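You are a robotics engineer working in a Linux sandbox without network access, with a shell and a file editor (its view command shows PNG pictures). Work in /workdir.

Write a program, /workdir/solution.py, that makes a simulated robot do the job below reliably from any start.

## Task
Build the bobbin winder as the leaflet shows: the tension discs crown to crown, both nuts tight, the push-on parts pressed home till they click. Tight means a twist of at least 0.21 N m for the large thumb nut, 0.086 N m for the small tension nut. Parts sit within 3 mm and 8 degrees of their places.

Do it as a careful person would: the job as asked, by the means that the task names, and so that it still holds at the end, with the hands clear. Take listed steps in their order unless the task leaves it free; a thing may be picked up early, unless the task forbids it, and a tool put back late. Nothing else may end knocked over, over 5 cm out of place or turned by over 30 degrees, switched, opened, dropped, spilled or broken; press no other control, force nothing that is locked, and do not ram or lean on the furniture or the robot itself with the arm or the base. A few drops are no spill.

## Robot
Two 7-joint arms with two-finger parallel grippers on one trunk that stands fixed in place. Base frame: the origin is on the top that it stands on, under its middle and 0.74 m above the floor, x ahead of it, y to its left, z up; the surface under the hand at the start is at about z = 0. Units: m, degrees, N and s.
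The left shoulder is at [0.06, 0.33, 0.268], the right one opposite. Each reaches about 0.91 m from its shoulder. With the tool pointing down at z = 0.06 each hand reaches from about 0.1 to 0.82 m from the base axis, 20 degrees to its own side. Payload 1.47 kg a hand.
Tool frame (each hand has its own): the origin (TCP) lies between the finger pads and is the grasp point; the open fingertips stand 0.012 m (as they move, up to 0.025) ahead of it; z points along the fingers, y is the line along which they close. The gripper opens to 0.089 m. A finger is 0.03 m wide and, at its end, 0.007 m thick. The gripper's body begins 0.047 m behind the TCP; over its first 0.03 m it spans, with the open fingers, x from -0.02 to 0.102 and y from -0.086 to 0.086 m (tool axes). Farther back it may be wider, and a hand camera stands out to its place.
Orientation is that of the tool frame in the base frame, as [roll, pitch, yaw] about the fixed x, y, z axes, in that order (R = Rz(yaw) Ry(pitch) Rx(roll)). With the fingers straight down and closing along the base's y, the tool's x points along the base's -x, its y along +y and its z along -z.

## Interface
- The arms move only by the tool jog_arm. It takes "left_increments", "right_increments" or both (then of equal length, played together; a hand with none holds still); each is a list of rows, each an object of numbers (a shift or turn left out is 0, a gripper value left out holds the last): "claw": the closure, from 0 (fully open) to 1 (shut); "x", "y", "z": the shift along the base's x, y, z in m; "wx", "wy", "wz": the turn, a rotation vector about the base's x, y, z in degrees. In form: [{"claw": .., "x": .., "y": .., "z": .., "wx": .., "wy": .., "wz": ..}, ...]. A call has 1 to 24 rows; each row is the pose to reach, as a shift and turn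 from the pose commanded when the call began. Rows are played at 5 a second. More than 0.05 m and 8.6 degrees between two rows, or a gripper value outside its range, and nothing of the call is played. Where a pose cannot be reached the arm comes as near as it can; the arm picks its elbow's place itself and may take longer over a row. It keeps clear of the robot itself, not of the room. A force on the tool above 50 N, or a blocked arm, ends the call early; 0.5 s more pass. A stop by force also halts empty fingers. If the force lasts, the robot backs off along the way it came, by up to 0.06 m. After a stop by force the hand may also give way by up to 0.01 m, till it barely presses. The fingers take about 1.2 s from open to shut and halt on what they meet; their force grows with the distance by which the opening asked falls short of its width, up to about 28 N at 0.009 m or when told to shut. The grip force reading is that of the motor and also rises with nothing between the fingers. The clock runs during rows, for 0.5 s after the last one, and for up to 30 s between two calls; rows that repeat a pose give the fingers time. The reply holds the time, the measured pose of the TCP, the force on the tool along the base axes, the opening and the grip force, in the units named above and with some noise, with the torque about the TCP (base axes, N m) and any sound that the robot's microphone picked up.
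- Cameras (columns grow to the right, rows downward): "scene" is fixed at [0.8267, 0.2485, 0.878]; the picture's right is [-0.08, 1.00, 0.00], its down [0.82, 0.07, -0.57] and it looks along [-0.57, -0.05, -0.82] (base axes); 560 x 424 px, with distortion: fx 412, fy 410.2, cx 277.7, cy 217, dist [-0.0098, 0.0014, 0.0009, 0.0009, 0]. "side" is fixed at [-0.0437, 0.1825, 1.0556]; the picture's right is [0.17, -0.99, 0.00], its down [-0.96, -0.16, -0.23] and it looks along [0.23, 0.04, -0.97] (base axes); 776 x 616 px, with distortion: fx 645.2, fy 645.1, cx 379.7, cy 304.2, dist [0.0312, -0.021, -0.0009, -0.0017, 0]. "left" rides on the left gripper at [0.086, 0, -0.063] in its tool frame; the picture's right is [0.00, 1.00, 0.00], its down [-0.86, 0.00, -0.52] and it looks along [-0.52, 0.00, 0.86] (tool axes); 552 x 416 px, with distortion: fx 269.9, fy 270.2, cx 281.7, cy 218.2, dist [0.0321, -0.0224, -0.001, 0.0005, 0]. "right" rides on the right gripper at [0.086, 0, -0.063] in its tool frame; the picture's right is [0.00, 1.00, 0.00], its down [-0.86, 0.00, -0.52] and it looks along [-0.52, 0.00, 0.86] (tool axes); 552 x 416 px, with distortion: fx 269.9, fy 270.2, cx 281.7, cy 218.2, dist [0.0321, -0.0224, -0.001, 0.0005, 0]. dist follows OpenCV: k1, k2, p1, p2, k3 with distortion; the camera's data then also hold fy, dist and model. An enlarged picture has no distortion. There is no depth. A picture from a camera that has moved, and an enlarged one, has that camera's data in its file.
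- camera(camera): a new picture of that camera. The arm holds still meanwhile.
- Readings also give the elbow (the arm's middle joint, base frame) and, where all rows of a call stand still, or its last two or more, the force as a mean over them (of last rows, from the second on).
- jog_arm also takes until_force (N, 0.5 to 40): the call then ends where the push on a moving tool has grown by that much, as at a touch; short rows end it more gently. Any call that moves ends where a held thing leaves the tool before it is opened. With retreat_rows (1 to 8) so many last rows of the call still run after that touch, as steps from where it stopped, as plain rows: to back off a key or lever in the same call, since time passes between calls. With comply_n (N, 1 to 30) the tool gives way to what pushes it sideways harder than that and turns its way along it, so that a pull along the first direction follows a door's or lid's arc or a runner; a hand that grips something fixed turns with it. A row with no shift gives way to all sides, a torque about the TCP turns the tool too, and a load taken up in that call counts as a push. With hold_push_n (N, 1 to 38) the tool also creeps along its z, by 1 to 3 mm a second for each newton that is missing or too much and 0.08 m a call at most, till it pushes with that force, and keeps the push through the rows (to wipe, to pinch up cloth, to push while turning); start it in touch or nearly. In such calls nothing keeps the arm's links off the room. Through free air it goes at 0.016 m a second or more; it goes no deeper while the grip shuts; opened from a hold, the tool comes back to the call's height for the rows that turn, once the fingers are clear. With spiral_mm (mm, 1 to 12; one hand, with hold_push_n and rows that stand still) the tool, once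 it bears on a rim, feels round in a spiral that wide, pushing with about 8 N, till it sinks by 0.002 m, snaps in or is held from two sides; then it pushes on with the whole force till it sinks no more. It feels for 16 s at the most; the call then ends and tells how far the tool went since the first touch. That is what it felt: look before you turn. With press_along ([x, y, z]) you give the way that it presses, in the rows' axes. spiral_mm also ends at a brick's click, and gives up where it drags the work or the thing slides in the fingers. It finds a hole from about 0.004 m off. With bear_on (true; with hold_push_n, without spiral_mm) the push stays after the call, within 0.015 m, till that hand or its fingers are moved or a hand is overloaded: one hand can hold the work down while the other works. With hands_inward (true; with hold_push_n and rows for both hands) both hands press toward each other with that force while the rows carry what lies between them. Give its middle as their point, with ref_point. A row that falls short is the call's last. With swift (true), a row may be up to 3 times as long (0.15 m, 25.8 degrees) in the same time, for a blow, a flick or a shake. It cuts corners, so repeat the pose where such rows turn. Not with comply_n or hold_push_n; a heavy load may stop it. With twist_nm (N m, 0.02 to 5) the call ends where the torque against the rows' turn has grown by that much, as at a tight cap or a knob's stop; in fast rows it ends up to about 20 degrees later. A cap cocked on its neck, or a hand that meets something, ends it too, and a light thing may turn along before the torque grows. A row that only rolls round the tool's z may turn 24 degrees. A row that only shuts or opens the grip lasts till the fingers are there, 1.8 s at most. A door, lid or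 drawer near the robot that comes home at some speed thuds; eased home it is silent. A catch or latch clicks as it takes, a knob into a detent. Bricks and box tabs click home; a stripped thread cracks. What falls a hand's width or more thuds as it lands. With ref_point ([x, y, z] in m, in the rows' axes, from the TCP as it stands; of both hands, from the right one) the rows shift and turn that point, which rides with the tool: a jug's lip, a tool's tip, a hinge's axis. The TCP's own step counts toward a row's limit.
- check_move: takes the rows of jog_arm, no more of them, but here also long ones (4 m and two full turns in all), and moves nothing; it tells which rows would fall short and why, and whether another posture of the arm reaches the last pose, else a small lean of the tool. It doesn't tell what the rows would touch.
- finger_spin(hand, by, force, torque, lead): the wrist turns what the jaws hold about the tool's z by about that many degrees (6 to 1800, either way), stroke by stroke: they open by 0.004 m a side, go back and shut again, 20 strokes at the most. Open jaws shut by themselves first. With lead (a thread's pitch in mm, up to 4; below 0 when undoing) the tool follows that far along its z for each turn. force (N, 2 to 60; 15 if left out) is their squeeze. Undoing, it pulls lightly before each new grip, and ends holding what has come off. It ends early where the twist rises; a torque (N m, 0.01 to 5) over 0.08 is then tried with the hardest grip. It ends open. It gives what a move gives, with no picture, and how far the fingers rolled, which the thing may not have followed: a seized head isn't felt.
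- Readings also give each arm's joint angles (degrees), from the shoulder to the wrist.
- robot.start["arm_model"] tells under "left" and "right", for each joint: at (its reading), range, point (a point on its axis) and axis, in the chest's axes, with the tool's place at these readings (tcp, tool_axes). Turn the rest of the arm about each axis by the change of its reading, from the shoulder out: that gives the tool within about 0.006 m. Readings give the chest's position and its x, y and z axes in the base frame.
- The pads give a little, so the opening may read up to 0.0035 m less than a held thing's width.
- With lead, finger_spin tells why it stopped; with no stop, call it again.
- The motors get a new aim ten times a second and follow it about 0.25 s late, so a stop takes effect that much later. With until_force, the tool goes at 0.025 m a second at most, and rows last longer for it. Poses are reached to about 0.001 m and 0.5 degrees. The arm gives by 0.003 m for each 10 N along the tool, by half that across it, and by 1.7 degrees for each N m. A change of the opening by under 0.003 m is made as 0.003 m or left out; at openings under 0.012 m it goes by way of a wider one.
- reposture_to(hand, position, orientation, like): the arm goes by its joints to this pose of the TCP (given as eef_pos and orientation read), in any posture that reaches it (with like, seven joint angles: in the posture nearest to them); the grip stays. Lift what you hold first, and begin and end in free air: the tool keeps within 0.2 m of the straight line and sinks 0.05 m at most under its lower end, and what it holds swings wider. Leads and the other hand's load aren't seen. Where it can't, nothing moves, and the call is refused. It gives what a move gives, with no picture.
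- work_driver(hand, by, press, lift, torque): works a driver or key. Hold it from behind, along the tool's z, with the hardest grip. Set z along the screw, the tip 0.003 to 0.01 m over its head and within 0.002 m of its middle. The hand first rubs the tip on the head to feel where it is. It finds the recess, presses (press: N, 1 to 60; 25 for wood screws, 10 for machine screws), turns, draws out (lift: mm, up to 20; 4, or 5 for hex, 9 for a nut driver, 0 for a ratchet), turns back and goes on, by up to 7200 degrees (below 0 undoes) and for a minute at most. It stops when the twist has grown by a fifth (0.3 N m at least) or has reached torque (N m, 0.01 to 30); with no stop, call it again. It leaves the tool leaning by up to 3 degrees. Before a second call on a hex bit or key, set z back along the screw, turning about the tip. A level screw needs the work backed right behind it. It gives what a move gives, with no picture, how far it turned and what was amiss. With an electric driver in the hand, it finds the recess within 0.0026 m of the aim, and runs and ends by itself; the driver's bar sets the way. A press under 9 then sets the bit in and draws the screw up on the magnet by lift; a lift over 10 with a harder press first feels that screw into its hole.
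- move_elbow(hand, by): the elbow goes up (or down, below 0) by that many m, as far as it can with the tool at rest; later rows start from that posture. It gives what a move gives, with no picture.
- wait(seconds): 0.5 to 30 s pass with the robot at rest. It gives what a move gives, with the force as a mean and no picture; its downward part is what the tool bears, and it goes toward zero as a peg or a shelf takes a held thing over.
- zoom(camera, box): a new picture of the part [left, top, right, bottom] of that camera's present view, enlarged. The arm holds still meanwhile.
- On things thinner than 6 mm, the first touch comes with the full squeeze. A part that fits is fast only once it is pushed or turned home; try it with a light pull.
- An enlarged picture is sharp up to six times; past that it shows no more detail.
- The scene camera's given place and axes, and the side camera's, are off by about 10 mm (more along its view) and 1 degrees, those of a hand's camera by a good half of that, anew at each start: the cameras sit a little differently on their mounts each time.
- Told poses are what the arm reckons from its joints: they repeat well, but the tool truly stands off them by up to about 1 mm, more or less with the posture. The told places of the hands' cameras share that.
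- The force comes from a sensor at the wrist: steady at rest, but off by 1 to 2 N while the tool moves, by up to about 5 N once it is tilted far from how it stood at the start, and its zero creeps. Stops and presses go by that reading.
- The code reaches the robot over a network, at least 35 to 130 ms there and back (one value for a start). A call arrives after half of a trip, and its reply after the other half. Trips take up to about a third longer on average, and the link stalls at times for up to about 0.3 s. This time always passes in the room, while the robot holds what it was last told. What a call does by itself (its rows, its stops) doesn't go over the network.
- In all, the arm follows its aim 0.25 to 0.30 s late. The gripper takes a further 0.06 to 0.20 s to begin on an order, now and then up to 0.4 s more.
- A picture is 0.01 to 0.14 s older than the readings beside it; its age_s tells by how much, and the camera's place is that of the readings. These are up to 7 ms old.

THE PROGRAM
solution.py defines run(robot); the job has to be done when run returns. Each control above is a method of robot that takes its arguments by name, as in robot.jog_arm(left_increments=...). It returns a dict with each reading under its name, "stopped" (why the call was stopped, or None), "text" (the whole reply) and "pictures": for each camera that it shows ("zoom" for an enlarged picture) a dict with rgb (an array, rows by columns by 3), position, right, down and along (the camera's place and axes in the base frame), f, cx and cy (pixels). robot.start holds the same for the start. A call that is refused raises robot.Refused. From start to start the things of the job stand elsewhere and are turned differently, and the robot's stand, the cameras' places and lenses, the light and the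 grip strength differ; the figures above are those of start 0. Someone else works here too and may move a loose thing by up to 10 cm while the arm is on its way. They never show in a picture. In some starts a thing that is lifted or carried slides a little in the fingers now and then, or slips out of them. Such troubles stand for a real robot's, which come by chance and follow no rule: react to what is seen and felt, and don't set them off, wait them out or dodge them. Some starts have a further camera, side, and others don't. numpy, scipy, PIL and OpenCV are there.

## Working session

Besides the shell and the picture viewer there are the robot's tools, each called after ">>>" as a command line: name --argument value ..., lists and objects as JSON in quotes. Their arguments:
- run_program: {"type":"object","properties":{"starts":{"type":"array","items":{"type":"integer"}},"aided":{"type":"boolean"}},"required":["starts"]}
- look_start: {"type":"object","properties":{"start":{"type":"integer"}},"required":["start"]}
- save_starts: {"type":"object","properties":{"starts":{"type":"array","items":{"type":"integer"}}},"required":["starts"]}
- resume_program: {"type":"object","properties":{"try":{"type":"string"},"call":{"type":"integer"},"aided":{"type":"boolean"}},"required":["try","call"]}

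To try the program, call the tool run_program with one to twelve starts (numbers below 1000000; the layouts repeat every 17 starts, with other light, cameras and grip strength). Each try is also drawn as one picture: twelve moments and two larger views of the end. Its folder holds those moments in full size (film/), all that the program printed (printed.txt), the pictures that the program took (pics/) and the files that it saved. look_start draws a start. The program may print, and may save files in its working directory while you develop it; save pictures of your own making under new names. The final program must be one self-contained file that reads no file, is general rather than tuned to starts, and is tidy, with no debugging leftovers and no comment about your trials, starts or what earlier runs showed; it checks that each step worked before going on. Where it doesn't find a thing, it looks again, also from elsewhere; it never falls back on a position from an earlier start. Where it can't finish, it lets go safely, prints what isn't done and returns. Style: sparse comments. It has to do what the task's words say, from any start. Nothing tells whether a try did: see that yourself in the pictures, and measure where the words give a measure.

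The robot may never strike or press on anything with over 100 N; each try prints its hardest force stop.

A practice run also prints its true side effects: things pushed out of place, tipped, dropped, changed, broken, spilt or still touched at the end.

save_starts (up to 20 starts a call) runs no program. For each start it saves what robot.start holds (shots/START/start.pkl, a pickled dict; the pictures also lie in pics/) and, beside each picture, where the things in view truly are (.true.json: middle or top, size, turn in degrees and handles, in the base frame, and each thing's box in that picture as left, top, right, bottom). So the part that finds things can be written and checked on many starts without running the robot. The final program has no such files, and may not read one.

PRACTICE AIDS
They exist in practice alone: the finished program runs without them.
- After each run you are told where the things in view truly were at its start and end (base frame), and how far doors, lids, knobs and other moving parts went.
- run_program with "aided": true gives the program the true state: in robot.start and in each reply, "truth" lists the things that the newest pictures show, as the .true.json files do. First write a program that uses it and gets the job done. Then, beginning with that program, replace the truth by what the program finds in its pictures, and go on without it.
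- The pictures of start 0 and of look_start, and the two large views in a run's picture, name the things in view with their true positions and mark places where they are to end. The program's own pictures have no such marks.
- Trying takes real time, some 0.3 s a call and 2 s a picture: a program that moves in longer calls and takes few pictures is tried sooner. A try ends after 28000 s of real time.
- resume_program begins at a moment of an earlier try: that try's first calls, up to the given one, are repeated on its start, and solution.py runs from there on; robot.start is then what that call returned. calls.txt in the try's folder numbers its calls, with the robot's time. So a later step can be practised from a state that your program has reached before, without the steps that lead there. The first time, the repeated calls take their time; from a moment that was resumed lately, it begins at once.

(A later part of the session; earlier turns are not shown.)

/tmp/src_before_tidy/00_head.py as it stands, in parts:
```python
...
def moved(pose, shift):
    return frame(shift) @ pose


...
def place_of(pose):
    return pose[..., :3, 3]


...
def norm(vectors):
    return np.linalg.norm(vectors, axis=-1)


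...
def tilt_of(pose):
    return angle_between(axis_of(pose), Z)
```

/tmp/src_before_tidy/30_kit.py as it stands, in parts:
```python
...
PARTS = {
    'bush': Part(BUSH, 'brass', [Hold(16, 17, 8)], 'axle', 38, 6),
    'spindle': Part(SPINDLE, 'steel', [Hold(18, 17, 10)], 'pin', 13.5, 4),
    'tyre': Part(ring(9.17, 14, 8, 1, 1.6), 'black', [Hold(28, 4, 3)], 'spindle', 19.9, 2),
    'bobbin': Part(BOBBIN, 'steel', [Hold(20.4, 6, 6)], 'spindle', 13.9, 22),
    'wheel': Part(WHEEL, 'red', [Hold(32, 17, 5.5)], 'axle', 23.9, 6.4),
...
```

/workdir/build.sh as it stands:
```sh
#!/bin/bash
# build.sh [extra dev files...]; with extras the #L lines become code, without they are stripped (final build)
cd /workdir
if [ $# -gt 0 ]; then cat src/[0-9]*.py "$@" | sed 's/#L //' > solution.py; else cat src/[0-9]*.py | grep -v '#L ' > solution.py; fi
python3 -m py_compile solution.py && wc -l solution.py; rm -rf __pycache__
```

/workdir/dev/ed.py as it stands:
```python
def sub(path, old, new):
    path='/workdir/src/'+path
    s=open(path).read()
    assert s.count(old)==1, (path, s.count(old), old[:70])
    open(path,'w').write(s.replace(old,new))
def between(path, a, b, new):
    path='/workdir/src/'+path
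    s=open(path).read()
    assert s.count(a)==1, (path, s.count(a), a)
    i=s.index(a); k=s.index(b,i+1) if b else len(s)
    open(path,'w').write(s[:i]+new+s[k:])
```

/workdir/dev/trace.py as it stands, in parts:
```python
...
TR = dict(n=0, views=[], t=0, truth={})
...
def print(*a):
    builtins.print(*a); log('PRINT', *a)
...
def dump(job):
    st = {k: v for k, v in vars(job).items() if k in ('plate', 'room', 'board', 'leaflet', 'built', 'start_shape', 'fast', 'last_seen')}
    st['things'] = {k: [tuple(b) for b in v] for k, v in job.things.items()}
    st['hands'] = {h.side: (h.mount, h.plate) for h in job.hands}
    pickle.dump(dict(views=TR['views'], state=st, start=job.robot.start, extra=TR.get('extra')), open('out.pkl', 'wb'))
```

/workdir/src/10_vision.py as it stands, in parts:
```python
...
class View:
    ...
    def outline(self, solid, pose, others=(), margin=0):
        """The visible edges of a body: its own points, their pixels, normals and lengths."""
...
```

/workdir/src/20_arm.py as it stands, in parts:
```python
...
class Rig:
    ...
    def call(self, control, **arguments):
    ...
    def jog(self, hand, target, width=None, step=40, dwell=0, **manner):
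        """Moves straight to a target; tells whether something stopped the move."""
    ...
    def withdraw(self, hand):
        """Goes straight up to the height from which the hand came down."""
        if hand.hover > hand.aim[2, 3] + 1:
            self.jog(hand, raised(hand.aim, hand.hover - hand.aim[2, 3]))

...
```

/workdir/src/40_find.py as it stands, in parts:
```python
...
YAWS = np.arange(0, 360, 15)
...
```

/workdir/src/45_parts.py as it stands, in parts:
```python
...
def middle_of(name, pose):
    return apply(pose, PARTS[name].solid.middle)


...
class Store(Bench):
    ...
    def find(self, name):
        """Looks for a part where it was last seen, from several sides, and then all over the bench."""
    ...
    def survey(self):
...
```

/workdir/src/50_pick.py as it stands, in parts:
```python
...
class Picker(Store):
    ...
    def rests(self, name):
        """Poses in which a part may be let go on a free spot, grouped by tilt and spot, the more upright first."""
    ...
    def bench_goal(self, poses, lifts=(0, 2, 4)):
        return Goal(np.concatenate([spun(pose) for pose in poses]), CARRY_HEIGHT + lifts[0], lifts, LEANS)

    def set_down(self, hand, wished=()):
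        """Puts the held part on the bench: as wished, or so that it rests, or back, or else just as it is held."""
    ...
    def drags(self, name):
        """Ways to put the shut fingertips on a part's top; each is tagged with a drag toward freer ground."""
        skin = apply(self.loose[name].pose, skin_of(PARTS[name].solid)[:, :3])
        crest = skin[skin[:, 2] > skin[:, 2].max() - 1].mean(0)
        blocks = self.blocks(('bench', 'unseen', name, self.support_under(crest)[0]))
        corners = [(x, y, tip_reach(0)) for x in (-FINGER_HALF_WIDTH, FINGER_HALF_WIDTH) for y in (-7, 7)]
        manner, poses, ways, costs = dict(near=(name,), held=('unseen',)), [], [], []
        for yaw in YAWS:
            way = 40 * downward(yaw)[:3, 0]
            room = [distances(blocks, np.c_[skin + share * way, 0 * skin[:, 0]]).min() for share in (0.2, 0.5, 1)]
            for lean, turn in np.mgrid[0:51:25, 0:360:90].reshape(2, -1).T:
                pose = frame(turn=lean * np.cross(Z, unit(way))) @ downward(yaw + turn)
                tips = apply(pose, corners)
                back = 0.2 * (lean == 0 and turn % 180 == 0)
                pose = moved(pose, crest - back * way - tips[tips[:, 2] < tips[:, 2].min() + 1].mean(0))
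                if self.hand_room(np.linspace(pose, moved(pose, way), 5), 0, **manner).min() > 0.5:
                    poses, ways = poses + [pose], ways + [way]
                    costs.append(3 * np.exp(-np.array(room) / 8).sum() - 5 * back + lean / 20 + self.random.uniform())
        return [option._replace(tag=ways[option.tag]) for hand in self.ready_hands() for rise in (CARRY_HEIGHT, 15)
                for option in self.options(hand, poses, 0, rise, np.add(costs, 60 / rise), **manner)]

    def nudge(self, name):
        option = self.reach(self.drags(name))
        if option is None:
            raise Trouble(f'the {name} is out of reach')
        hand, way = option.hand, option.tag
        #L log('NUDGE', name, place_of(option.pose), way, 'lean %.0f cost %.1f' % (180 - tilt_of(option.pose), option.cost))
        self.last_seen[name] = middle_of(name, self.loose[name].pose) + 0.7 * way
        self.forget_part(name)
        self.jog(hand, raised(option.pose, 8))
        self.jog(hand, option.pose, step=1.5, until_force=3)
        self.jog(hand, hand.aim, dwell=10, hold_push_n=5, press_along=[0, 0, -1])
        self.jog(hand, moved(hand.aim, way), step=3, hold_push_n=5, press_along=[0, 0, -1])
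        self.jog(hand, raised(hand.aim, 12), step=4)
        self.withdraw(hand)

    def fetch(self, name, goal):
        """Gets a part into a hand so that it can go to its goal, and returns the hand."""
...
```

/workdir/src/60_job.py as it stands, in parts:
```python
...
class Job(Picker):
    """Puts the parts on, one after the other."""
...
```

```bash
cd /workdir; ls runs 2>/dev/null | tail -5; ls -d */ | head -20; cat dev/trace.py; cat dev/resume0.py
```

```text
045_start77
045_start78
046_start75
047_start0
047_start3
dev/
pics/
runs/
shots/
src/
src_v1/
start0/
v/


# ======== development trace (not part of the final program)
import pickle, time, os
np.set_printoptions(precision=2, suppress=True, linewidth=200)
TR = dict(n=0, views=[], t=0, truth={})
import builtins
def log(*a):
    if 'f' not in TR: TR['f'] = open('log.txt', 'w')
    builtins.print(*a, file=TR['f'], flush=True)
def print(*a):
    builtins.print(*a); log('PRINT', *a)
def _short(v):
    if isinstance(v, list) and v and isinstance(v[0], dict):
        return f"{len(v)}r:" + ' '.join(f"{k}={x * (1000 if k in 'xyz' else 1):.2f}" for k, x in v[-1].items() if abs(x) > 1e-5 or k == 'claw')
    if isinstance(v, list): return str(np.round(v, 3).tolist())
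    return str(v)
def _call(self, control, **a):
    try:
        r = _call0(self, control, **a)
    except Trouble as e:
        log('  REFUSED', control, {k: _short(v) for k, v in a.items()}, e); raise
    TR['t'] = r.get('t', TR['t']); TR['last'] = r; TR['n'] += 1
    if 'truth' in r: TR['truth'] = r['truth']
    side = a.get('hand') or a.get('camera') or ('left' if 'left_increments' in a else 'right')
    h = self.hands[side == 'right']
    if control in ('zoom', 'camera'):
        TR['pic'] = r['pictures'].get('zoom') or r['pictures'][side]
    else:
        extra = ''
        if control == 'wait': h = TR.get('hand', h)
        TR['hand'] = h
        if control == 'reposture_to': extra = 'dq %s' % np.abs(np.degrees(h.joints) - a['like']).max().round(); a = dict(hand=side, like=[round(x) for x in a['like']])
        lines = [l for l in r['text'].split('\n') if not l.startswith(('left_', 'right_', 'chest', 't:', 'truth', 'left joints', 'right joints', 'stopped'))]
        log(f"  [{TR['t']:.1f}] {control}", ' '.join(f'{k}:{_short(v)}' for k, v in a.items()), '->', place_of(h.pose).round(1), f'w{h.width:.1f}', 'F', h.force.round(1), extra, (r['stopped'] or '')[:90], '|', ' / '.join(lines)[:400])
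    return r
_call0 = Rig.call; Rig.call = _call
def _zoom(self, hand, point, span):
    v = _zoom0(self, hand, point, span); v.id = len(TR['views'])
    TR['views'].append(dict(pic=TR['pic'], call=TR['n'], mount=hand.mount.copy(), tool=hand.pose.copy(), width=hand.width, side=hand.side, point=np.array(point), span=span, truth=TR['truth'], t=TR['t'], tag=TR.get('tag'), fn=__import__('sys')._getframe(1).f_code.co_name, grip=hand.grip, held=hand.held, built=dict(getattr(self, 'built', {})), loose={n: g.pose for n, g in getattr(self, 'loose', {}).items()}))
    log(f'  view {v.id} {hand.side} at', np.round(point), span)
    return v
_zoom0 = Rig.zoom; Rig.zoom = _zoom
def truth_grip(hand):
    for t in TR['last'].get('truth', []):
        c = 1000 * np.array(t['centre'])
        m = apply(hand.pose @ hand.grip, PARTS[hand.held].solid.height / 2 * Z)
        if norm(c - m) < 12: log('   truth-est (tool axes)', t['name'], (c - m) @ hand.pose[:3, :3], t['tilt'], round(tilt_of(hand.pose @ hand.grip)))
_run0 = run
def run(robot):
    try:
        _run0(robot)
    finally:
        print('t', TR['t'], 'cpu', round(time.process_time())); dump(TR['job'])
def dump(job):
    st = {k: v for k, v in vars(job).items() if k in ('plate', 'room', 'board', 'leaflet', 'built', 'start_shape', 'fast', 'last_seen')}
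    st['things'] = {k: [tuple(b) for b in v] for k, v in job.things.items()}
    st['hands'] = {h.side: (h.mount, h.plate) for h in job.hands}
    pickle.dump(dict(views=TR['views'], state=st, start=job.robot.start, extra=TR.get('extra')), open('out.pkl', 'wb'))


def restore0(robot, run, start, index):
    o = pickle.load(open(f'/workdir/runs/{run:03d}_start{start}/out.pkl', 'rb'))
    now = dict(robot.start); robot.start.update({**o['start'], **{k: v for k, v in now.items() if k != 'pictures'}})
    job = Job(robot); e = o['views'][index]
    for k, v in o['state'].items():
        if k == 'things': job.things = {n: [Block(*b) for b in bl] for n, bl in v.items()}
        elif k == 'hands':
            for h in job.hands: h.mount, h.plate = v[h.side]
        else: setattr(job, k, v)
    job.built = dict(e['built']); job.sightings = [{n: Guess(60, 0.8, p)} for n, p in e['loose'].items()]
    job.fast = {n for n in job.fast if n in job.built}
    hand = job.busy = job.hands[e['side'] == 'right']
    hand.hover = hand.pose[2, 3]
    if e['held']:
        hand.held, hand.held_width, hand.came_from = e['held'], hand.width, np.eye(4); job.set_grip(hand, e['grip'])
    job.sort_out(); TR['job'] = job
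    return job, hand
```

```bash
cd /workdir; cat src/30_kit.py; cat src/00_head.py
```

```text
# ---------------------------------------------------------------- the kit

TOP = 12  # height of the plate and of the peg board
PLATE, BOARD = Slab(268.6, 122.6, TOP), Slab(159.6, 159.6, TOP)
PEG_PITCH, PEG_SHOULDER = 55, 20
LEAFLET_WIDTH, LEAFLET_HEIGHT, LEAFLET_SLOPE = 420, 310, 60
SITES = {'axle': (-70, 0), 'pin': (-0.6, 0), 'post': (52, -32), 'guide hole': (52, 35), 'spool hole': (105, 12)}
CRANK_RADIUS, CRANK_FOOT = 42, 9.2


def ring(bore, radius, height, inner, outer):
    return Solid([(bore, inner), (bore + inner, 0), (radius - outer, 0), (radius, outer), (radius, height - outer),
                  (radius - outer, height), (bore + inner, height), (bore, height - inner)])


def stud(collar, shoulder, radius, height, chamfer):
    return Solid([(0, 0), (collar, 0), (collar, shoulder - 0.5), (collar - 0.5, shoulder), (radius, shoulder),
                  (radius, height - chamfer), (radius - chamfer, height), (0, height)])


def upside_down(solid):
    return Solid((solid.outline * [1, -1] + [0, solid.height])[::-1])


HOLE = Solid([(0, 0), (3.45, 0), (3.45, 0.02), (0, 0.02)])
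SCREW = Solid([(0, 0), (4.5, 0), (4.5, 1), (3.7, 2), (0, 2)])
CRANK_PIN = Solid([(0, 0), (3, 0), (3, 15.4), (2, 16.4), (0, 16.4)])
FIXTURES = {'axle': stud(12, 6, 4, 44, 1.5), 'pin': stud(8, 4, 3, 17.5, 1), 'post': stud(7.5, 12, 3, 46, 1.3),
            'guide hole': HOLE, 'spool hole': HOLE}
SCREWS = [(u, v, 0) for u in (-124.2, 124.2) for v in (-51.1, 51.1)]
DISC = Solid([(3.33, 0), (13, 0), (13, 1.5), (10, 2.63), (7, 3.45), (3.33, 4)])

BUSH = ring(4.25, 8, 24.3, 1, 1)
SPINDLE = Solid([(0, 0), (12.1, 0), (12.5, 0.4), (12.5, 1.4), (12, 1.9), (9, 1.9), (9, 20.9), (8, 21.9), (2.9, 21.9),
                 (2.9, 34.9), (1.9, 35.9), (0, 35.9)])
BOBBIN = Solid([(3.1, 0), (10.2, 0), (10.2, 1.2), (4.8, 1.2), (4.8, 10.3), (10.2, 10.3), (10.2, 11.5), (3.5, 11.5),
                (3.1, 11.1)])
WHEEL = Solid([(8.26, 1), (9.26, 0), (53.5, 0), (55, 1.5), (55, 7.7), (53.5, 9.2), (50.8, 9.2), (50.75, 9.15),
               (49.6, 9.15), (49.55, 9.2), (16, 9.2), (16, 21.6), (15.4, 22.2), (8.76, 22.2), (8.26, 21.7)])
THUMB_NUT = Solid([(4.3, 0), (9, 0), (9, 3), (14, 3), (14, 14.5), (13.5, 15), (4.9, 15), (4.3, 14.4)])
KNOB = Solid([(0, 0), (8.2, 0), (9, 0.8), (9, 17.5), (10.5, 23), (10.5, 30), (9.7, 32.4), (7.5, 34), (0, 34)])
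GUIDE_POST = Solid([(0, 0), (2, 0), (3, 1), (3, 8), (7, 8), (7, 24), (4.2, 27), (4.2, 29), (7, 32), (7, 39.5),
                    (6.2, 41), (4.5, 42), (0, 42)])
SPOOL_PIN = Solid([(0, 0), (2, 0), (3, 1), (3, 8), (9, 8), (9, 15.2), (8.2, 16), (3.25, 16), (3.25, 85), (2.25, 86),
                   (0, 86)])
PIN_TIP = Solid([(0, 85), (3.25, 85), (2.25, 86), (0, 86)])
SPOOL = Solid([(3.7, 0), (13.5, 0), (13.5, 4.1), (10.5, 4.1), (12.5, 8), (12.5, 47.5), (10.5, 51.4), (13.5, 51.4),
               (13.5, 55.5), (3.7, 55.5)])
STOPPER = Solid([(3.2, 0), (14, 0), (14, 2.3), (13.5, 2.8), (8, 2.8), (8, 12.3), (7.3, 13), (4, 13), (3.2, 12.2)])

# The jaws take a part by a width at a height, their tips that much deeper.
Hold = namedtuple('Hold', 'width height depth')

# The parts in the leaflet's order. Each slides a way along its host, till its foot is seat above the host's foot.
Part = namedtuple('Part', 'solid tint holds host way seat')
PARTS = {
    'bush': Part(BUSH, 'brass', [Hold(16, 17, 8)], 'axle', 38, 6),
    'spindle': Part(SPINDLE, 'steel', [Hold(18, 17, 10)], 'pin', 13.5, 4),
    'tyre': Part(ring(9.17, 14, 8, 1, 1.6), 'black', [Hold(28, 4, 3)], 'spindle', 19.9, 2),
    'bobbin': Part(BOBBIN, 'steel', [Hold(20.4, 6, 6)], 'spindle', 13.9, 22),
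    'wheel': Part(WHEEL, 'red', [Hold(32, 17, 5.5)], 'axle', 23.9, 6.4),
    'washer': Part(ring(4.34, 12.5, 2.4, 0.6, 0.5), 'steel', [Hold(25, 1.2, 4)], 'axle', 13.7, 30.3),
    'large nut': Part(THUMB_NUT, 'brass', [Hold(28, 9, 5)], 'axle', 11.3, 32.7),
    'knob': Part(KNOB, 'wood', [Hold(21, 26, 8)], 'crank pin', 16.4, 0),
    'lower disc': Part(DISC, 'steel', [Hold(26, 0.8, 4)], 'post', 34, 12),
    'upper disc': Part(upside_down(DISC), 'steel', [Hold(26, 3.2, 4)], 'post', 30, 16),
    'spring': Part(ring(4.8, 6.3, 14.2, 0.5, 0.5), 'black', [Hold(12.6, 9, 6)], 'post', 26, 20),
    'small nut': Part(ring(3.3, 10.4, 12, 0.6, 0.5), 'black', [Hold(20.8, 7, 4.5)], 'post', 12, 34),
    'guide post': Part(GUIDE_POST, 'white', [Hold(14, 35, 16), Hold(14, 18, 16)], 'guide hole', 8, -8),
    'spool pin': Part(SPOOL_PIN, 'steel', [Hold(6.5, 44, 16)], 'spool hole', 8, -8),
    'felt': Part(ring(3.9, 16, 4, 0.7, 0.5), 'red', [Hold(32, 2, 4)], 'spool pin', 70, 16),
    'spool': Part(SPOOL, 'green', [Hold(27, 52, 12)], 'spool pin', 66, 20),
    'stopper': Part(STOPPER, 'blue', [Hold(16, 9, 4.5), Hold(28, 1.4, 4)], 'spool pin', 10.5, 75.5)}
REVERSIBLE = ('bush', 'tyre', 'bobbin', 'washer', 'spring', 'small nut', 'felt', 'spool')
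SNUG = ('bush', 'spindle', 'bobbin', 'wheel')
PUSH_ON = ('tyre', 'knob', 'guide post', 'spool pin', 'stopper')
NUTS = {'large nut': (1.25, 0.21), 'small nut': (1.0, 0.086)}  # pitch and least twist in N m

# Ranges of log(red / green), log(blue / green) and log(green).
TINTS = {'brass': ((0, 0.9), (-4, -0.6), (0, 9)), 'wood': ((0.2, 0.6), (-0.85, -0.35), (3.6, 9)),
         'red': ((0.55, 4), (-0.6, 0.3), (0, 9)), 'green': ((-4, -0.2), (-0.5, 0.2), (0, 9)),
         'blue': ((-4, 0), (0.25, 4), (0, 9)), 'black': ((-0.3, 0.35), (-0.35, 0.25), (0, 3.9)),
         'steel': ((-0.2, 0.4), (-0.35, 0.2), (3.5, 9)), 'white': ((-0.2, 0.3), (-0.3, 0.2), (3.8, 9))}


def tint_match(name, colours, distance):
    """From 0 to 1, how well colours suit a part; steel mirrors any colour, so from close by its outline has to do."""
    tint, light = PARTS[name].tint, np.log(colours.reshape(-1, 3) + 10)
    hues, (low, high) = np.c_[light[:, ::2] - light[:, 1:2], light[:, 1]], np.transpose(TINTS[tint])
    share = ((hues > low) & (hues < high)).all(1).sum() / max(len(hues), 1)
    return np.clip(4 * share, 0.8 * (tint == 'steel' and distance < 230), 1)


def on_plate(plate, site, height=0):
    return plate @ frame((*SITES[site], height))


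def plate_bodies(plate):
    return ([(solid, on_plate(plate, site)) for site, solid in FIXTURES.items()]
            + [(SCREW, plate @ frame(at)) for at in SCREWS])


def blocks_of(solid, pose):
    """Upright cylinders that fill a body."""
    levels = np.unique(solid.outline[:, 1])
    radii = [np.flatnonzero(solid.mask[int((a + b) / 2 / solid.GRAIN) + 4]).max(initial=0) * solid.GRAIN + 0.3
             for a, b in zip(levels, levels[1:])]
    runs = []
    for low, high, radius in zip(levels, levels[1:], radii):
        if runs and abs(radius - runs[-1][2]) < 2.5:
            runs[-1] = (runs[-1][0], high, max(radius, runs[-1][2]))
        else:
            runs.append((low, high, radius))
    return [cylinder(pose @ frame(low * Z), radius, high - low) for low, high, radius in runs]


def crank_of(wheel):
    return wheel @ frame((CRANK_RADIUS, 0, CRANK_FOOT))


def bodies_of(name, pose):
    return [(PARTS[name].solid, pose)] + [(CRANK_PIN, crank_of(pose))] * (name == 'wheel')


def skin_of(solid):
    """Small spheres over the outside of a body."""
    return np.array([(r * np.cos(angle), r * np.sin(angle), z, 1) for r, z in solid.outline
                     for angle in np.linspace(0, 2 * np.pi, int(np.clip(r, 8, 24)), False)])
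"""Builds the hand bobbin winder. Lengths are in mm, angles in degrees, poses are 4x4 frames."""
from collections import namedtuple

import cv2
import numpy as np
from scipy.optimize import linear_sum_assignment
from scipy.spatial.transform import Rotation

X, Y, Z = np.eye(3)


class Trouble(Exception):
    """A step did not work out."""


class Impasse(Exception):
    """A step did not work out, and trying again will not help."""


def retried(step, *arguments):
    for _ in range(3):
        try:
            return step(*arguments)
        except Trouble as mishap:
            trouble = str(mishap)
    raise Impasse(trouble)


def frame(at=(0, 0, 0), turn=(0, 0, 0)):
    pose = np.eye(4)
    pose[:3, :3] = Rotation.from_rotvec(np.array(turn, float), degrees=True).as_matrix()
    pose[:3, 3] = at
    return pose


def moved(pose, shift):
    return frame(shift) @ pose


def raised(poses, heights):
    poses = np.array(poses, float)
    poses[..., 2, 3] += heights
    return poses


def shifted(pose, x):
    """A pose moved by x[:3] and turned about its own origin by x[3:], both in base axes."""
    turned = frame(turn=x[3:6]) @ pose
    turned[:3, 3] = place_of(pose) + x[:3]
    return turned


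def apply(pose, points):
    return np.asarray(points, float) @ pose[:3, :3].T + pose[:3, 3]


def inverse(pose):
    return np.linalg.inv(pose)


def place_of(pose):
    return pose[..., :3, 3]


def axis_of(pose):
    return pose[..., :3, 2]


def norm(vectors):
    return np.linalg.norm(vectors, axis=-1)


def unit(vectors):
    return vectors / (norm(vectors)[..., None] + 1e-12)


def turn_between(start, end):
    return Rotation.from_matrix(end[:3, :3] @ start[:3, :3].T).as_rotvec(degrees=True)


def angle_between(a, b):
    return np.degrees(np.arctan2(norm(np.cross(a, b)), np.dot(a, b)))


def heading(vector):
    return np.degrees(np.arctan2(vector[1], vector[0]))


def tilt_of(pose):
    return angle_between(axis_of(pose), Z)
```

```bash
cd /workdir; grep -n 'NUDGE' -A8 runs/045_start75/log.txt | cut -c1-330 | head -90
```

```text
467:NUDGE tyre [  48.85 -230.86   36.6 ] [-28.28  28.28   0.  ] lean 25 cost 6.5
468-  [393.1] jog_arm left_increments:2r:z=-60.00 -> [  49.  -230.9   44.5] w0.0 F [-0.3  0.  -0.3]   | 
469-  [394.9] jog_arm left_increments:6r:z=-8.00 until_force:3 -> [  48.7 -231.    36.7] w0.0 F [ 0.   0.  -0.8]   | 
470-  [397.6] jog_arm left_increments:11r: hold_push_n:5 press_along:[0, 0, -1] -> [  49.  -231.5   32.5] w0.0 F [0.6 2.4 5.2]   | 
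471-  [399.6] jog_arm left_increments:14r:x=-28.28 y=28.28 hold_push_n:5 press_along:[0, 0, -1] -> [  37.5 -221.6   30.2] w0.0 F [-0.5  2.1  3.3]  stopped in row 7 (left hand): the force on the tool passed its limit at 134 N (the reading | stops so far: 1, the hardest at 134 N
472-  [400.7] jog_arm left_increments:3r:z=12.00 -> [  37.2 -223.4   43.3] w0.0 F [-0.2  0.4 -0.8]   | stops so far: 1, the hardest at 134 N
473-  [401.9] jog_arm left_increments:2r:z=62.40 -> [  37.7 -223.1  106.4] w0.0 F [ 0.3 -0.1 -0.6]   | stops so far: 1, the hardest at 134 N
474-  [403.8] reposture_to hand:left like:[99, 5, 0, 106, 0, 68, -126] -> [ -15.2 -167.5  253.3] w0.0 F [-0.2  0.1 -0.5] dq 5.0  | stops so far: 1, the hardest at 134 N
475-  [406.0] jog_arm left_increments:2r:claw=0.00 -> [ -15.  -167.7  253. ] w88.4 F [ 0.5 -0.1 -1. ]   | stops so far: 1, the hardest at 134 N
--
716:NUDGE tyre [  41.72 -225.42   36.6 ] [-28.28  28.28   0.  ] lean 25 cost 4.8
717-  [641.7] jog_arm left_increments:2r:z=-60.00 -> [  41.3 -225.4   44.6] w0.0 F [ 0.1 -0.5 -0.7]   | stops so far: 1, the hardest at 134 N
718-  [643.5] jog_arm left_increments:6r:z=-8.00 until_force:3 -> [  41.1 -225.6   36.5] w0.0 F [-0.6 -0.4 -0.4]   | stops so far: 1, the hardest at 134 N
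719-  [646.3] jog_arm left_increments:11r: hold_push_n:5 press_along:[0, 0, -1] -> [  41.5 -225.5   32.4] w0.0 F [0.3 2.7 6.2]   | stops so far: 1, the hardest at 134 N
720-  [648.1] jog_arm left_increments:14r:x=-28.28 y=28.28 hold_push_n:5 press_along:[0, 0, -1] -> [  32.5 -219.2   36.1] w0.0 F [-0.5  2.   9. ]  stopped in row 5 (left hand): the force on the tool passed its limit at 101 N (the reading | stops so far: 2, the hardest at 134 N
721-  [649.3] jog_arm left_increments:3r:z=12.00 -> [  34.6 -218.5   45.2] w0.0 F [-0.1 -0.6 -0.8]   | stops so far: 2, the hardest at 134 N
722-  [650.4] jog_arm left_increments:2r:z=56.00 -> [  34.6 -219.2  101.2] w0.0 F [ 0.1 -0.3 -0.6]   | stops so far: 2, the hardest at 134 N
723-  [657.2] jog_arm right_increments:2r:claw=0.56 -> [ -74.8 -563.4  419.7] w39.2 F [-0.2  0.4 -1.1]   | stops so far: 2, the hardest at 134 N
724-  [660.5] reposture_to hand:left like:[0, -56, 0, 142, 0, 94, -90] -> [259.3 330.4 329.5] w0.0 F [ 0.5 -0.7 -0.9] dq 1.0  | stops so far: 2, the hardest at 134 N
--
2891:NUDGE upper disc [ 85.4  -33.57  44.6 ] [ -0. -40.   0.] lean 25 cost 10.8
2892-  [2467.9] jog_arm left_increments:2r:z=-60.00 -> [ 86.1 -33.1  52.4] w0.0 F [ 0.9  0.8 -0.6]   | stops so far: 3, the hardest at 134 N
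2893-  [2469.7] jog_arm left_increments:6r:z=-8.00 until_force:3 -> [ 86.1 -33.2  45.1] w0.0 F [ 1.   0.2 -0.9]   | stops so far: 3, the hardest at 134 N
2894-  [2472.5] jog_arm left_increments:11r: hold_push_n:5 press_along:[0, 0, -1] -> [ 86.3 -34.5  44.6] w0.0 F [1.2 0.8 4.3]   | stops so far: 3, the hardest at 134 N
2895-  [2475.9] jog_arm left_increments:14r:y=-40.00 hold_push_n:5 press_along:[0, 0, -1] -> [ 85.7 -73.1  44.5] w0.0 F [1.1 2.3 4.8]   | stops so far: 3, the hardest at 134 N
2896-  [2477.1] jog_arm left_increments:3r:z=12.00 -> [ 85.2 -73.4  54.3] w0.0 F [ 1.   0.2 -0.9]   | stops so far: 3, the hardest at 134 N
2897-  [2478.1] jog_arm left_increments:2r:z=56.00 -> [ 86.  -72.9 110.8] w0.0 F [ 0.9  0.1 -1.3]   | stops so far: 3, the hardest at 134 N
2898-  [2481.4] reposture_to hand:right like:[45, -22, 0, 114, 0, 88, 90] -> [314.5 -74.9 380. ] w88.8 F [-0.7  0.7 -2.6] dq 4.0  | stops so far: 3, the hardest at 134 N
2899-  [2484.7] reposture_to hand:left like:[79, -22, 0, 135, 0, 68, 124] -> [127.4 -22.3 252.8] w0.0 F [ 1.  -0.4 -1. ] dq 2.0  | stops so far: 3, the hardest at 134 N
--
3210:NUDGE spool pin [154.88 -48.41  54.13] [ 38.64 -10.35   0.  ] lean 0 cost 3.7
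3211-  [2859.8] jog_arm left_increments:2r:z=-60.00 -> [155.4 -49.   62.3] w0.0 F [ 0.6 -1.1 -1.1]   | stops so far: 3, the hardest at 134 N
3212-  [2861.5] jog_arm left_increments:6r:z=-8.00 until_force:3 -> [155.3 -48.3  54.6] w0.0 F [ 0.9 -0.6  0. ]   | stops so far: 3, the hardest at 134 N
3213-  [2864.3] jog_arm left_increments:11r: hold_push_n:5 press_along:[0, 0, -1] -> [155.7 -49.5  54.1] w0.0 F [ 1.7 -0.8  4.6]   | stops so far: 3, the hardest at 134 N
3214-  [2867.7] jog_arm left_increments:14r:x=38.64 y=-10.35 hold_push_n:5 press_along:[0, 0, -1] -> [194.1 -58.6  54.4] w0.0 F [1.4 0.5 3.7]   | stops so far: 3, the hardest at 134 N
3215-  [2868.9] jog_arm left_increments:3r:z=12.00 -> [193.3 -58.7  64.5] w0.0 F [ 0.9 -0.5 -1.1]   | stops so far: 3, the hardest at 134 N
3216-  [2869.9] jog_arm left_increments:2r:z=56.00 -> [193.1 -58.1 120.7] w0.0 F [ 1.  -0.9 -1.1]   | stops so far: 3, the hardest at 134 N
3217-  [2873.6] jog_arm right_increments:2r:claw=1.00 -> [ 253.  -278.1  330. ] w0.0 F [-0.5  0.9 -3.4]   | stops so far: 3, the hardest at 134 N
3218-  [2876.5] reposture_to hand:left like:[0, -56, 0, 142, 0, 94, 90] -> [259.8 330.3 330.1] w0.0 F [ 0.9 -0.7 -1.3] dq 2.0  | stops so far: 3, the hardest at 134 N
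--
3221:NUDGE spool pin [375.33 -63.14  38.72] [-28.28  28.28   0.  ] lean 50 cost 11.8
3222-  [2882.1] jog_arm right_increments:2r:z=-60.00 -> [375.4 -63.5  46.7] w0.0 F [-0.5  0.6 -1.1]   | stops so far: 3, the hardest at 134 N
3223-  [2883.9] jog_arm right_increments:6r:z=-8.00 until_force:3 -> [375.2 -63.2  38.8] w0.0 F [-0.6  0.7 -1.1]   | stops so far: 3, the hardest at 134 N
3224-  [2886.7] jog_arm right_increments:11r: hold_push_n:5 press_along:[0, 0, -1] -> [374.7 -60.5  29.2] w0.0 F [-3.   2.2  3.8]   | stops so far: 3, the hardest at 134 N
3225-  [2890.1] jog_arm right_increments:14r:x=-28.28 y=28.28 hold_push_n:5 press_along:[0, 0, -1] -> [348.8 -36.1  20.7] w0.0 F [ 1.5 -1.9  4.2]   | stops so far: 3, the hardest at 134 N
3226-  [2891.5] jog_arm right_increments:4r:z=12.00 -> [347.  -34.7  30.4] w0.0 F [-0.9  0.6 -1.5]   | stops so far: 3, the hardest at 134 N
3227-  [2892.6] jog_arm right_increments:2r:z=74.02 -> [347.1 -35.5 105. ] w0.0 F [-0.7  0.4 -1.2]   | stops so far: 3, the hardest at 134 N
3228-  [2895.3] reposture_to hand:right like:[68, -1, 0, 149, -50, 68, -122] -> [ 304.9 -131.5  106.6] w0.0 F [-0.9  0.4 -0.9] dq 9.0  | stops so far: 3, the hardest at 134 N
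3229:NUDGE spool pin [ 305.31 -131.05   38.72] [-28.28  28.28   0.  ] lean 50 cost 12.2
3230-  [2896.4] jog_arm right_increments:2r:z=-60.00 -> [ 305.4 -130.6   46.4] w0.0 F [-0.8  0.7 -1.3]   | stops so far: 3, the hardest at 134 N
3231-  [2898.2] jog_arm right_increments:6r:z=-8.00 until_force:3 -> [ 305.  -130.9   38.7] w0.0 F [-0.9  0.3 -1.1]   | stops so far: 3, the hardest at 134 N
3232-  [2901.0] jog_arm right_increments:11r: hold_push_n:5 press_along:[0, 0, -1] -> [ 304.9 -129.2   28.8] w0.0 F [-1.9  2.   2.5]   | stops so far: 3, the hardest at 134 N
3233-  [2904.4] jog_arm right_increments:14r:x=-28.28 y=28.28 hold_push_n:5 press_along:[0, 0, -1] -> [ 278.6 -103.7   20.6] w0.0 F [ 2.3 -2.4  5.6]   | stops so far: 3, the hardest at 134 N
3234-  [2905.6] jog_arm right_increments:3r:z=12.00 -> [ 277.  -102.9   30.6] w0.0 F [-0.6  0.6 -0.8]   | stops so far: 3, the hardest at 134 N
3235-  [2906.6] jog_arm right_increments:2r:z=74.12 -> [ 277.  -103.4  105.2] w0.0 F [-0.8  1.  -1.2]   | stops so far: 3, the hardest at 134 N
3236-  [2908.6] reposture_to hand:right like:[52, -35, 0, 144, 0, 71, -83] -> [241.8 -92.9 252.6] w0.0 F [-0.4  0.4 -3.3] dq 0.0  | stops so far: 3, the hardest at 134 N
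3237-  [2910.8] jog_arm right_increments:2r:claw=0.00 -> [242.  -93.  252.9] w88.4 F [-0.4  0.4 -3.3]   | stops so far: 3, the hardest at 134 N
--
3274:NUDGE spool pin [172.88 -47.45  42.13] [ 34.64 -20.     0.  ] lean 0 cost 16.2
3275-  [2930.3] jog_arm left_increments:2r:z=-60.00 -> [172.6 -47.7  50. ] w0.0 F [ 0.5 -0.7 -1.2]   | stops so far: 3, the hardest at 134 N
3276-  [2931.7] jog_arm left_increments:6r:z=-8.00 until_force:3 -> [173.  -47.9  48.4] w0.0 F [ 0.7 -1.  -0.9]  stopped in row 4 (left hand): the force on the tool changed by as much as was asked; the c | stops so far: 3, the hardest at 134 N
3277-  [2934.5] jog_arm left_increments:11r: hold_push_n:5 press_along:[0, 0, -1] -> [173.3 -48.3  48.3] w0.0 F [0.4 0.7 5.2]   | stops so far: 3, the hardest at 134 N
3278-  [2937.9] jog_arm left_increments:14r:x=34.64 y=-20.00 hold_push_n:5 press_along:[0, 0, -1] -> [208.7 -67.8  47.2] w0.0 F [ 2.1 -0.6  1.4]   | stops so far: 3, the hardest at 134 N
3279-  [2939.1] jog_arm left_increments:3r:z=12.00 -> [207.2 -67.7  58.2] w0.0 F [ 0.8 -0.6 -1.2]   | stops so far: 3, the hardest at 134 N
3280-  [2940.1] jog_arm left_increments:2r:z=49.73 -> [207.3 -67.  108.6] w0.0 F [ 0.7 -0.9 -1.3]   | stops so far: 3, the hardest at 134 N
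3281-PRINT MISHAP 2940.1 the spool pin is out of reach
3282-  [2941.7] jog_arm left_increments:2r:claw=0.80 -> [207.3 -67.1 108.5] w18.0 F [ 0.7 -0.7 -1.6]   | stops so far: 3, the hardest at 134 N
--
3318:NUDGE spool pin [195.56 -63.9   54.15] [40.  0.  0.] lean 0 cost 1.7
3319-  [2967.6] jog_arm left_increments:2r:z=-60.00 -> [195.5 -63.5  61.6] w0.0 F [ 0.8 -0.8 -0.9]   | stops so far: 3, the hardest at 134 N
3320-  [2969.4] jog_arm left_increments:6r:z=-8.00 until_force:3 -> [195.6 -63.7  54.2] w0.0 F [ 0.6 -1.2 -1. ]   | stops so far: 3, the hardest at 134 N
3321-  [2972.2] jog_arm left_increments:11r: hold_push_n:5 press_along:[0, 0, -1] -> [196.3 -66.3  40.3] w0.0 F [ 0.6 -2.5  4.1]   | stops so far: 3, the hardest at 134 N
3322-  [2975.6] jog_arm left_increments:14r:x=40.00 hold_push_n:5 press_along:[0, 0, -1] -> [234.8 -64.9  24.5] w0.0 F [-3.5 -0.1  6.3]   | stops so far: 3, the hardest at 134 N
3323-  [2976.8] jog_arm left_increments:3r:z=12.00 -> [235.4 -63.5  34.2] w0.0 F [ 0.9 -0.4 -1.1]   | stops so far: 3, the hardest at 134 N
3324-  [2978.0] jog_arm left_increments:3r:z=85.65 -> [235.4 -63.5 120.2] w0.0 F [ 0.8 -0.3 -0.8]   | stops so far: 3, the hardest at 134 N
3325-  [2982.9] reposture_to hand:left like:[78, 10, 0, 123, 0, 47, 33] -> [ 162.3 -138.8  124.9] w0.0 F [ 0.7 -0.6 -1.3] dq 4.0  | stops so far: 3, the hardest at 134 N
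3326:NUDGE spool pin [ 162.85 -138.95   57.02] [ 28.28 -28.28   0.  ] lean 0 cost 1.9
3327-  [2983.9] jog_arm left_increments:2r:z=-60.00 -> [ 163.1 -139.1   65.4] w0.0 F [ 0.9 -0.4 -0.7]   | stops so far: 3, the hardest at 134 N
3328-  [2985.7] jog_arm left_increments:6r:z=-8.00 until_force:3 -> [ 162.9 -138.9   56.8] w0.0 F [ 0.7 -0.8 -1.1]   | stops so far: 3, the hardest at 134 N
3329-  [2988.5] jog_arm left_increments:11r: hold_push_n:5 press_along:[0, 0, -1] -> [ 162.9 -138.7   36.7] w0.0 F [0.  2.8 6.4]   | stops so far: 3, the hardest at 134 N
3330-  [2991.9] jog_arm left_increments:14r:x=28.28 y=-28.28 hold_push_n:5 press_along:[0, 0, -1] -> [ 189.8 -167.3   24.8] w0.0 F [-1.9  5.3 10.5]   | stops so far: 3, the hardest at 134 N
3331-  [2993.1] jog_arm left_increments:3r:z=12.00 -> [ 191.3 -167.7   31.8] w0.0 F [ 0.8 -0.7 -1.2]   | stops so far: 3, the hardest at 134 N
3332-  [2994.3] jog_arm left_increments:3r:z=93.22 -> [ 191.  -166.4  125.1] w0.0 F [ 0.9 -0.7 -1.4]   | stops so far: 3, the hardest at 134 N
3333-  REFUSED reposture_to {'hand': 'right', 'position': '[0.07, -0.319, 0.564]', 'orientation': '[-159.09, -19.328, -37.433]', 'like': '[3.515, -72.384, -1.079, 100.259, 3.727, 124.183, 39.63]'} reposture_to was refused: it found no way there; nothing moved
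3334-  [2999.7] reposture_to hand:right like:[17, -47, -1, 107, 2, 106, 20] -> [ 261.8 -264.7  524.4] w88.4 F [-0.3 -0.2 -3.1] dq 1.0  | stops so far: 3, the hardest at 134 N
--
3528:NUDGE felt [141.52 -31.76  39.87] [ 28.28 -28.28   0.  ] lean 0 cost 5.0
3529-  [3172.2] jog_arm left_increments:2r:z=-60.00 -> [141.3 -31.6  48.1] w0.0 F [ 0.8 -0.1 -0.5]   | stops so far: 3, the hardest at 134 N
3530-  [3173.9] jog_arm left_increments:6r:z=-8.00 until_force:3 -> [141.9 -31.6  39.8] w0.0 F [ 0.7 -0.3 -0.7]   | stops so far: 3, the hardest at 134 N
3531-  [3176.8] jog_arm left_increments:11r: hold_push_n:5 press_along:[0, 0, -1] -> [141.9 -31.8  36.6] w0.0 F [0.  1.9 5.1]   | stops so far: 3, the hardest at 134 N
```

```bash
cd /workdir/dev; cat > /tmp/e.py <<'EOF'
from ed import *
sub('50_pick.py', """        manner, poses, ways, costs = dict(near=(name,), held=('unseen',)), [], [], []
        for yaw in YAWS:
""", """        manner, poses, ways, costs = dict(near=(name,), held=('unseen',)), [], [], []
        wide_bore = PARTS[name].solid.outline[:, 0].min() > 6  # the tips' short edge would wedge in it
        attitudes = [(lean, turn) for lean in (0, 25, 50) for turn in range(0, 360, 90)
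                     if not (wide_bore and lean and turn % 180 == 0)]
        for yaw in YAWS:
""")
sub('50_pick.py', "            for lean, turn in np.mgrid[0:51:25, 0:360:90].reshape(2, -1).T:\n", "            for lean, turn in attitudes:\n")
sub('50_pick.py', "        self.jog(hand, moved(hand.aim, way), step=3, hold_push_n=5, press_along=[0, 0, -1])\n", "        self.jog(hand, moved(hand.aim, way), step=3, until_force=10)\n")
EOF
PYTHONPATH=. python3 /tmp/e.py
cat > x_drag.py <<'EOF'


def run(robot):
    job = TR['job'] = Job(robot); job.survey()
    def where(name):
        job.call('wait', seconds=0.5)
        job.find(name)
        return middle_of(name, job.loose[name].pose)
    drags0 = Job.drags
    try:
        for NAME, leans in (('tyre', (0, 25, 50, 25, 0, 50, 25)), ('washer', (0, 25, 50)), ('lower disc', (0, 25))):
            goal = job.bench_goal(job.rests(NAME)[0], (0, 2, 4, 6, 8))
            job.set_down(job.fetch(NAME, goal), [goal])
            before = where(NAME)
            for lean in leans:
                Job.drags = lambda self, name: [o for o in drags0(self, name) if abs(180 - tilt_of(o.pose) - lean) < 3 and norm(place_of(o.pose) + o.tag - 330 * X) < 260]
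                try:
                    job.nudge(NAME)
                    after = where(NAME); print(NAME, lean, (after - before).round(), round(tilt_of(job.loose[NAME].pose))); before = after
                except (Trouble, Impasse) as e: print(NAME, lean, e); job.withdraw(job.busy)
    finally:
        dump(job)
EOF
cd ..; ./build.sh dev/trace.py dev/x_drag.py
```

```text
2340 solution.py
```

>>> run_program --starts '[0,3]' --aided true

```text
start 0: the program ran to its end; ended at 479 s after 342 calls; force stops 0; side effects: none; picture: runs/048_start0/film.png
truly, at the start (base frame, m): axle bush middle [0.32, 0.433, 0.012], turned 97.0 degrees; drive wheel middle [0.618, 0.34, 0.013], turned 71.0 degrees; flat washer middle [0.17, 0.057, 0.021], turned -135.0 degrees; bobbin spindle middle [0.436, 0.312, 0.018], turned 147.0 degrees; steel bobbin middle [0.408, 0.418, 0.006], turned -159.0 degrees; tension disc middle [0.131, 0.018, 0.022], turned -135.0 degrees; tension disc middle [0.092, -0.021, 0.022], turned -135.0 degrees; tension spring middle [0.19, -0.014, 0.018], turned -65.0 degrees; felt pad middle [0.209, 0.018, 0.022], turned -135.0 degrees; mint thread spool middle [0.039, -0.155, 0.028], turned 16.0 degrees; large thumb nut middle [0.251, 0.348, 0.008], turned -65.0 degrees; crank knob middle [0.495, 0.156, 0.01], turned -21.0 degrees; rubber tyre middle [0.131, -0.06, 0.024], turned -135.0 degrees; small tension nut middle [0.507, 0.491, 0.006], turned 167.0 degrees; guide post middle [0.308, 0.027, 0.007], turned -25.0 degrees; spool pin middle [0.247, -0.021, 0.047], turned -135.0 degrees
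truly, at the end (base frame, m): axle bush middle [0.32, 0.433, 0.012], turned 97.0 degrees; drive wheel middle [0.618, 0.34, 0.013], turned 71.0 degrees; flat washer middle [0.41, 0.089, 0.001], turned -134.0 degrees; bobbin spindle middle [0.436, 0.312, 0.018], turned 147.0 degrees; steel bobbin middle [0.408, 0.418, 0.006], turned -159.0 degrees; tension disc middle [0.143, 0.169, 0.002], turned 174.0 degrees; tension disc middle [0.092, -0.021, 0.022], turned -135.0 degrees; tension spring middle [0.19, -0.014, 0.018], turned -65.0 degrees; felt pad middle [0.209, 0.018, 0.022], turned -135.0 degrees; mint thread spool middle [0.039, -0.155, 0.028], turned 16.0 degrees; large thumb nut middle [0.251, 0.348, 0.008], turned -65.0 degrees; crank knob middle [0.495, 0.156, 0.01], turned -21.0 degrees; rubber tyre middle [0.099, 0.139, 0.004], turned -110.0 degrees; small tension nut middle [0.507, 0.491, 0.006], turned 167.0 degrees; guide post middle [0.308, 0.027, 0.007], turned -25.0 degrees; spool pin middle [0.247, -0.021, 0.047], turned -135.0 degrees
tyre 0 the tyre is out of reach
tyre 25 the tyre is out of reach
tyre 50 [-1. -1.  0.] 0
tyre 25 the tyre is out of reach
tyre 0 the tyre is out of reach
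tyre 50 [38. -9. -0.] 0
tyre 25 [ 1. -4.  0.] 0
washer 0 [ 5.  3. -0.] 0
washer 25 [52. 51.  0.] 0
washer 50 [-32. -18.  -0.] 0
lower disc 0 [ 10. -40.  -0.] 0
lower disc 25 [-40.  -0.   0.] 0

start 3: the program ran to its end; ended at 556 s after 527 calls; force stops 0; side effects: none; picture: runs/048_start3/film.png
truly, at the start (base frame, m): axle bush middle [0.417, 0.122, 0.012], turned 162.0 degrees; drive wheel middle [0.417, 0.393, 0.013], turned -12.0 degrees; flat washer middle [0.28, 0.01, 0.021], turned -90.0 degrees; bobbin spindle middle [0.445, 0.254, 0.018], turned 60.0 degrees; steel bobbin middle [0.501, 0.179, 0.006], turned -55.0 degrees; tension disc middle [0.28, -0.045, 0.022], turned -90.0 degrees; tension disc middle [0.28, -0.1, 0.022], turned -90.0 degrees; tension spring middle [0.324, -0.058, 0.019], turned -79.0 degrees; felt pad middle [0.335, 0.01, 0.022], turned -90.0 degrees; mint thread spool middle [0.489, 0.089, 0.028], turned 119.0 degrees; large thumb nut middle [0.281, 0.552, 0.008], turned -81.0 degrees; crank knob middle [0.174, 0.341, 0.01], turned -138.0 degrees; rubber tyre middle [0.335, -0.1, 0.024], turned -90.0 degrees; small tension nut middle [0.322, 0.416, 0.006], turned -7.0 degrees; guide post middle [0.459, -0.041, 0.007], turned 17.0 degrees; spool pin middle [0.39, 0.01, 0.047], turned -90.0 degrees
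truly, at the end (base frame, m): axle bush middle [0.417, 0.122, 0.012], turned 162.0 degrees; drive wheel middle [0.417, 0.393, 0.013], turned -12.0 degrees; flat washer middle [0.152, -0.058, 0.001], turned -58.0 degrees; bobbin spindle middle [0.445, 0.254, 0.018], turned 60.0 degrees; steel bobbin middle [0.501, 0.179, 0.006], turned -55.0 degrees; tension disc middle [0.142, 0.123, 0.002], turned -76.0 degrees; tension disc middle [0.28, -0.1, 0.022], turned -90.0 degrees; tension spring middle [0.324, -0.058, 0.019], turned -79.0 degrees; felt pad middle [0.335, 0.01, 0.022], turned -90.0 degrees; mint thread spool middle [0.489, 0.089, 0.028], turned 119.0 degrees; large thumb nut middle [0.281, 0.552, 0.008], turned -81.0 degrees; crank knob middle [0.174, 0.341, 0.01], turned -138.0 degrees; rubber tyre middle [0.188, 0.084, 0.004], turned -60.0 degrees; small tension nut middle [0.322, 0.416, 0.006], turned -7.0 degrees; guide post middle [0.459, -0.041, 0.007], turned 17.0 degrees; spool pin middle [0.39, 0.01, 0.047], turned -90.0 degrees
tyre 0 [ 22. -18.  -0.] 0
tyre 25 [3. 6. 0.] 0
tyre 50 [ 1. 15. -0.] 0
tyre 25 [ 0. 17. -0.] 0
tyre 0 [0. 3. 0.] 0
tyre 50 [ 2.  8. -0.] 0
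tyre 25 [ 4. 13.  0.] 0
washer 0 [-37. -10.   0.] 0
washer 25 [26. 27. -0.] 0
washer 50 [  9. -35.  -0.] 0
lower disc 0 [ 28. -29.  -0.] 0
lower disc 25 [39. 11.  0.] 0
```

```bash
cd /workdir; cat > dev/x_cfg.py <<'EOF'
NAMES = ['washer', 'lower disc']
TRIALS = [(lean, inset, ask, after) for lean, inset, after in ((0, 0, 0.5), (55, 0.7, 0.3)) for ask in (0.4, 0.8, 1.5, -3, -6)]
EOF
./build.sh dev/trace.py dev/x_cfg.py dev/x_lean.py
```

```text
2364 solution.py
```

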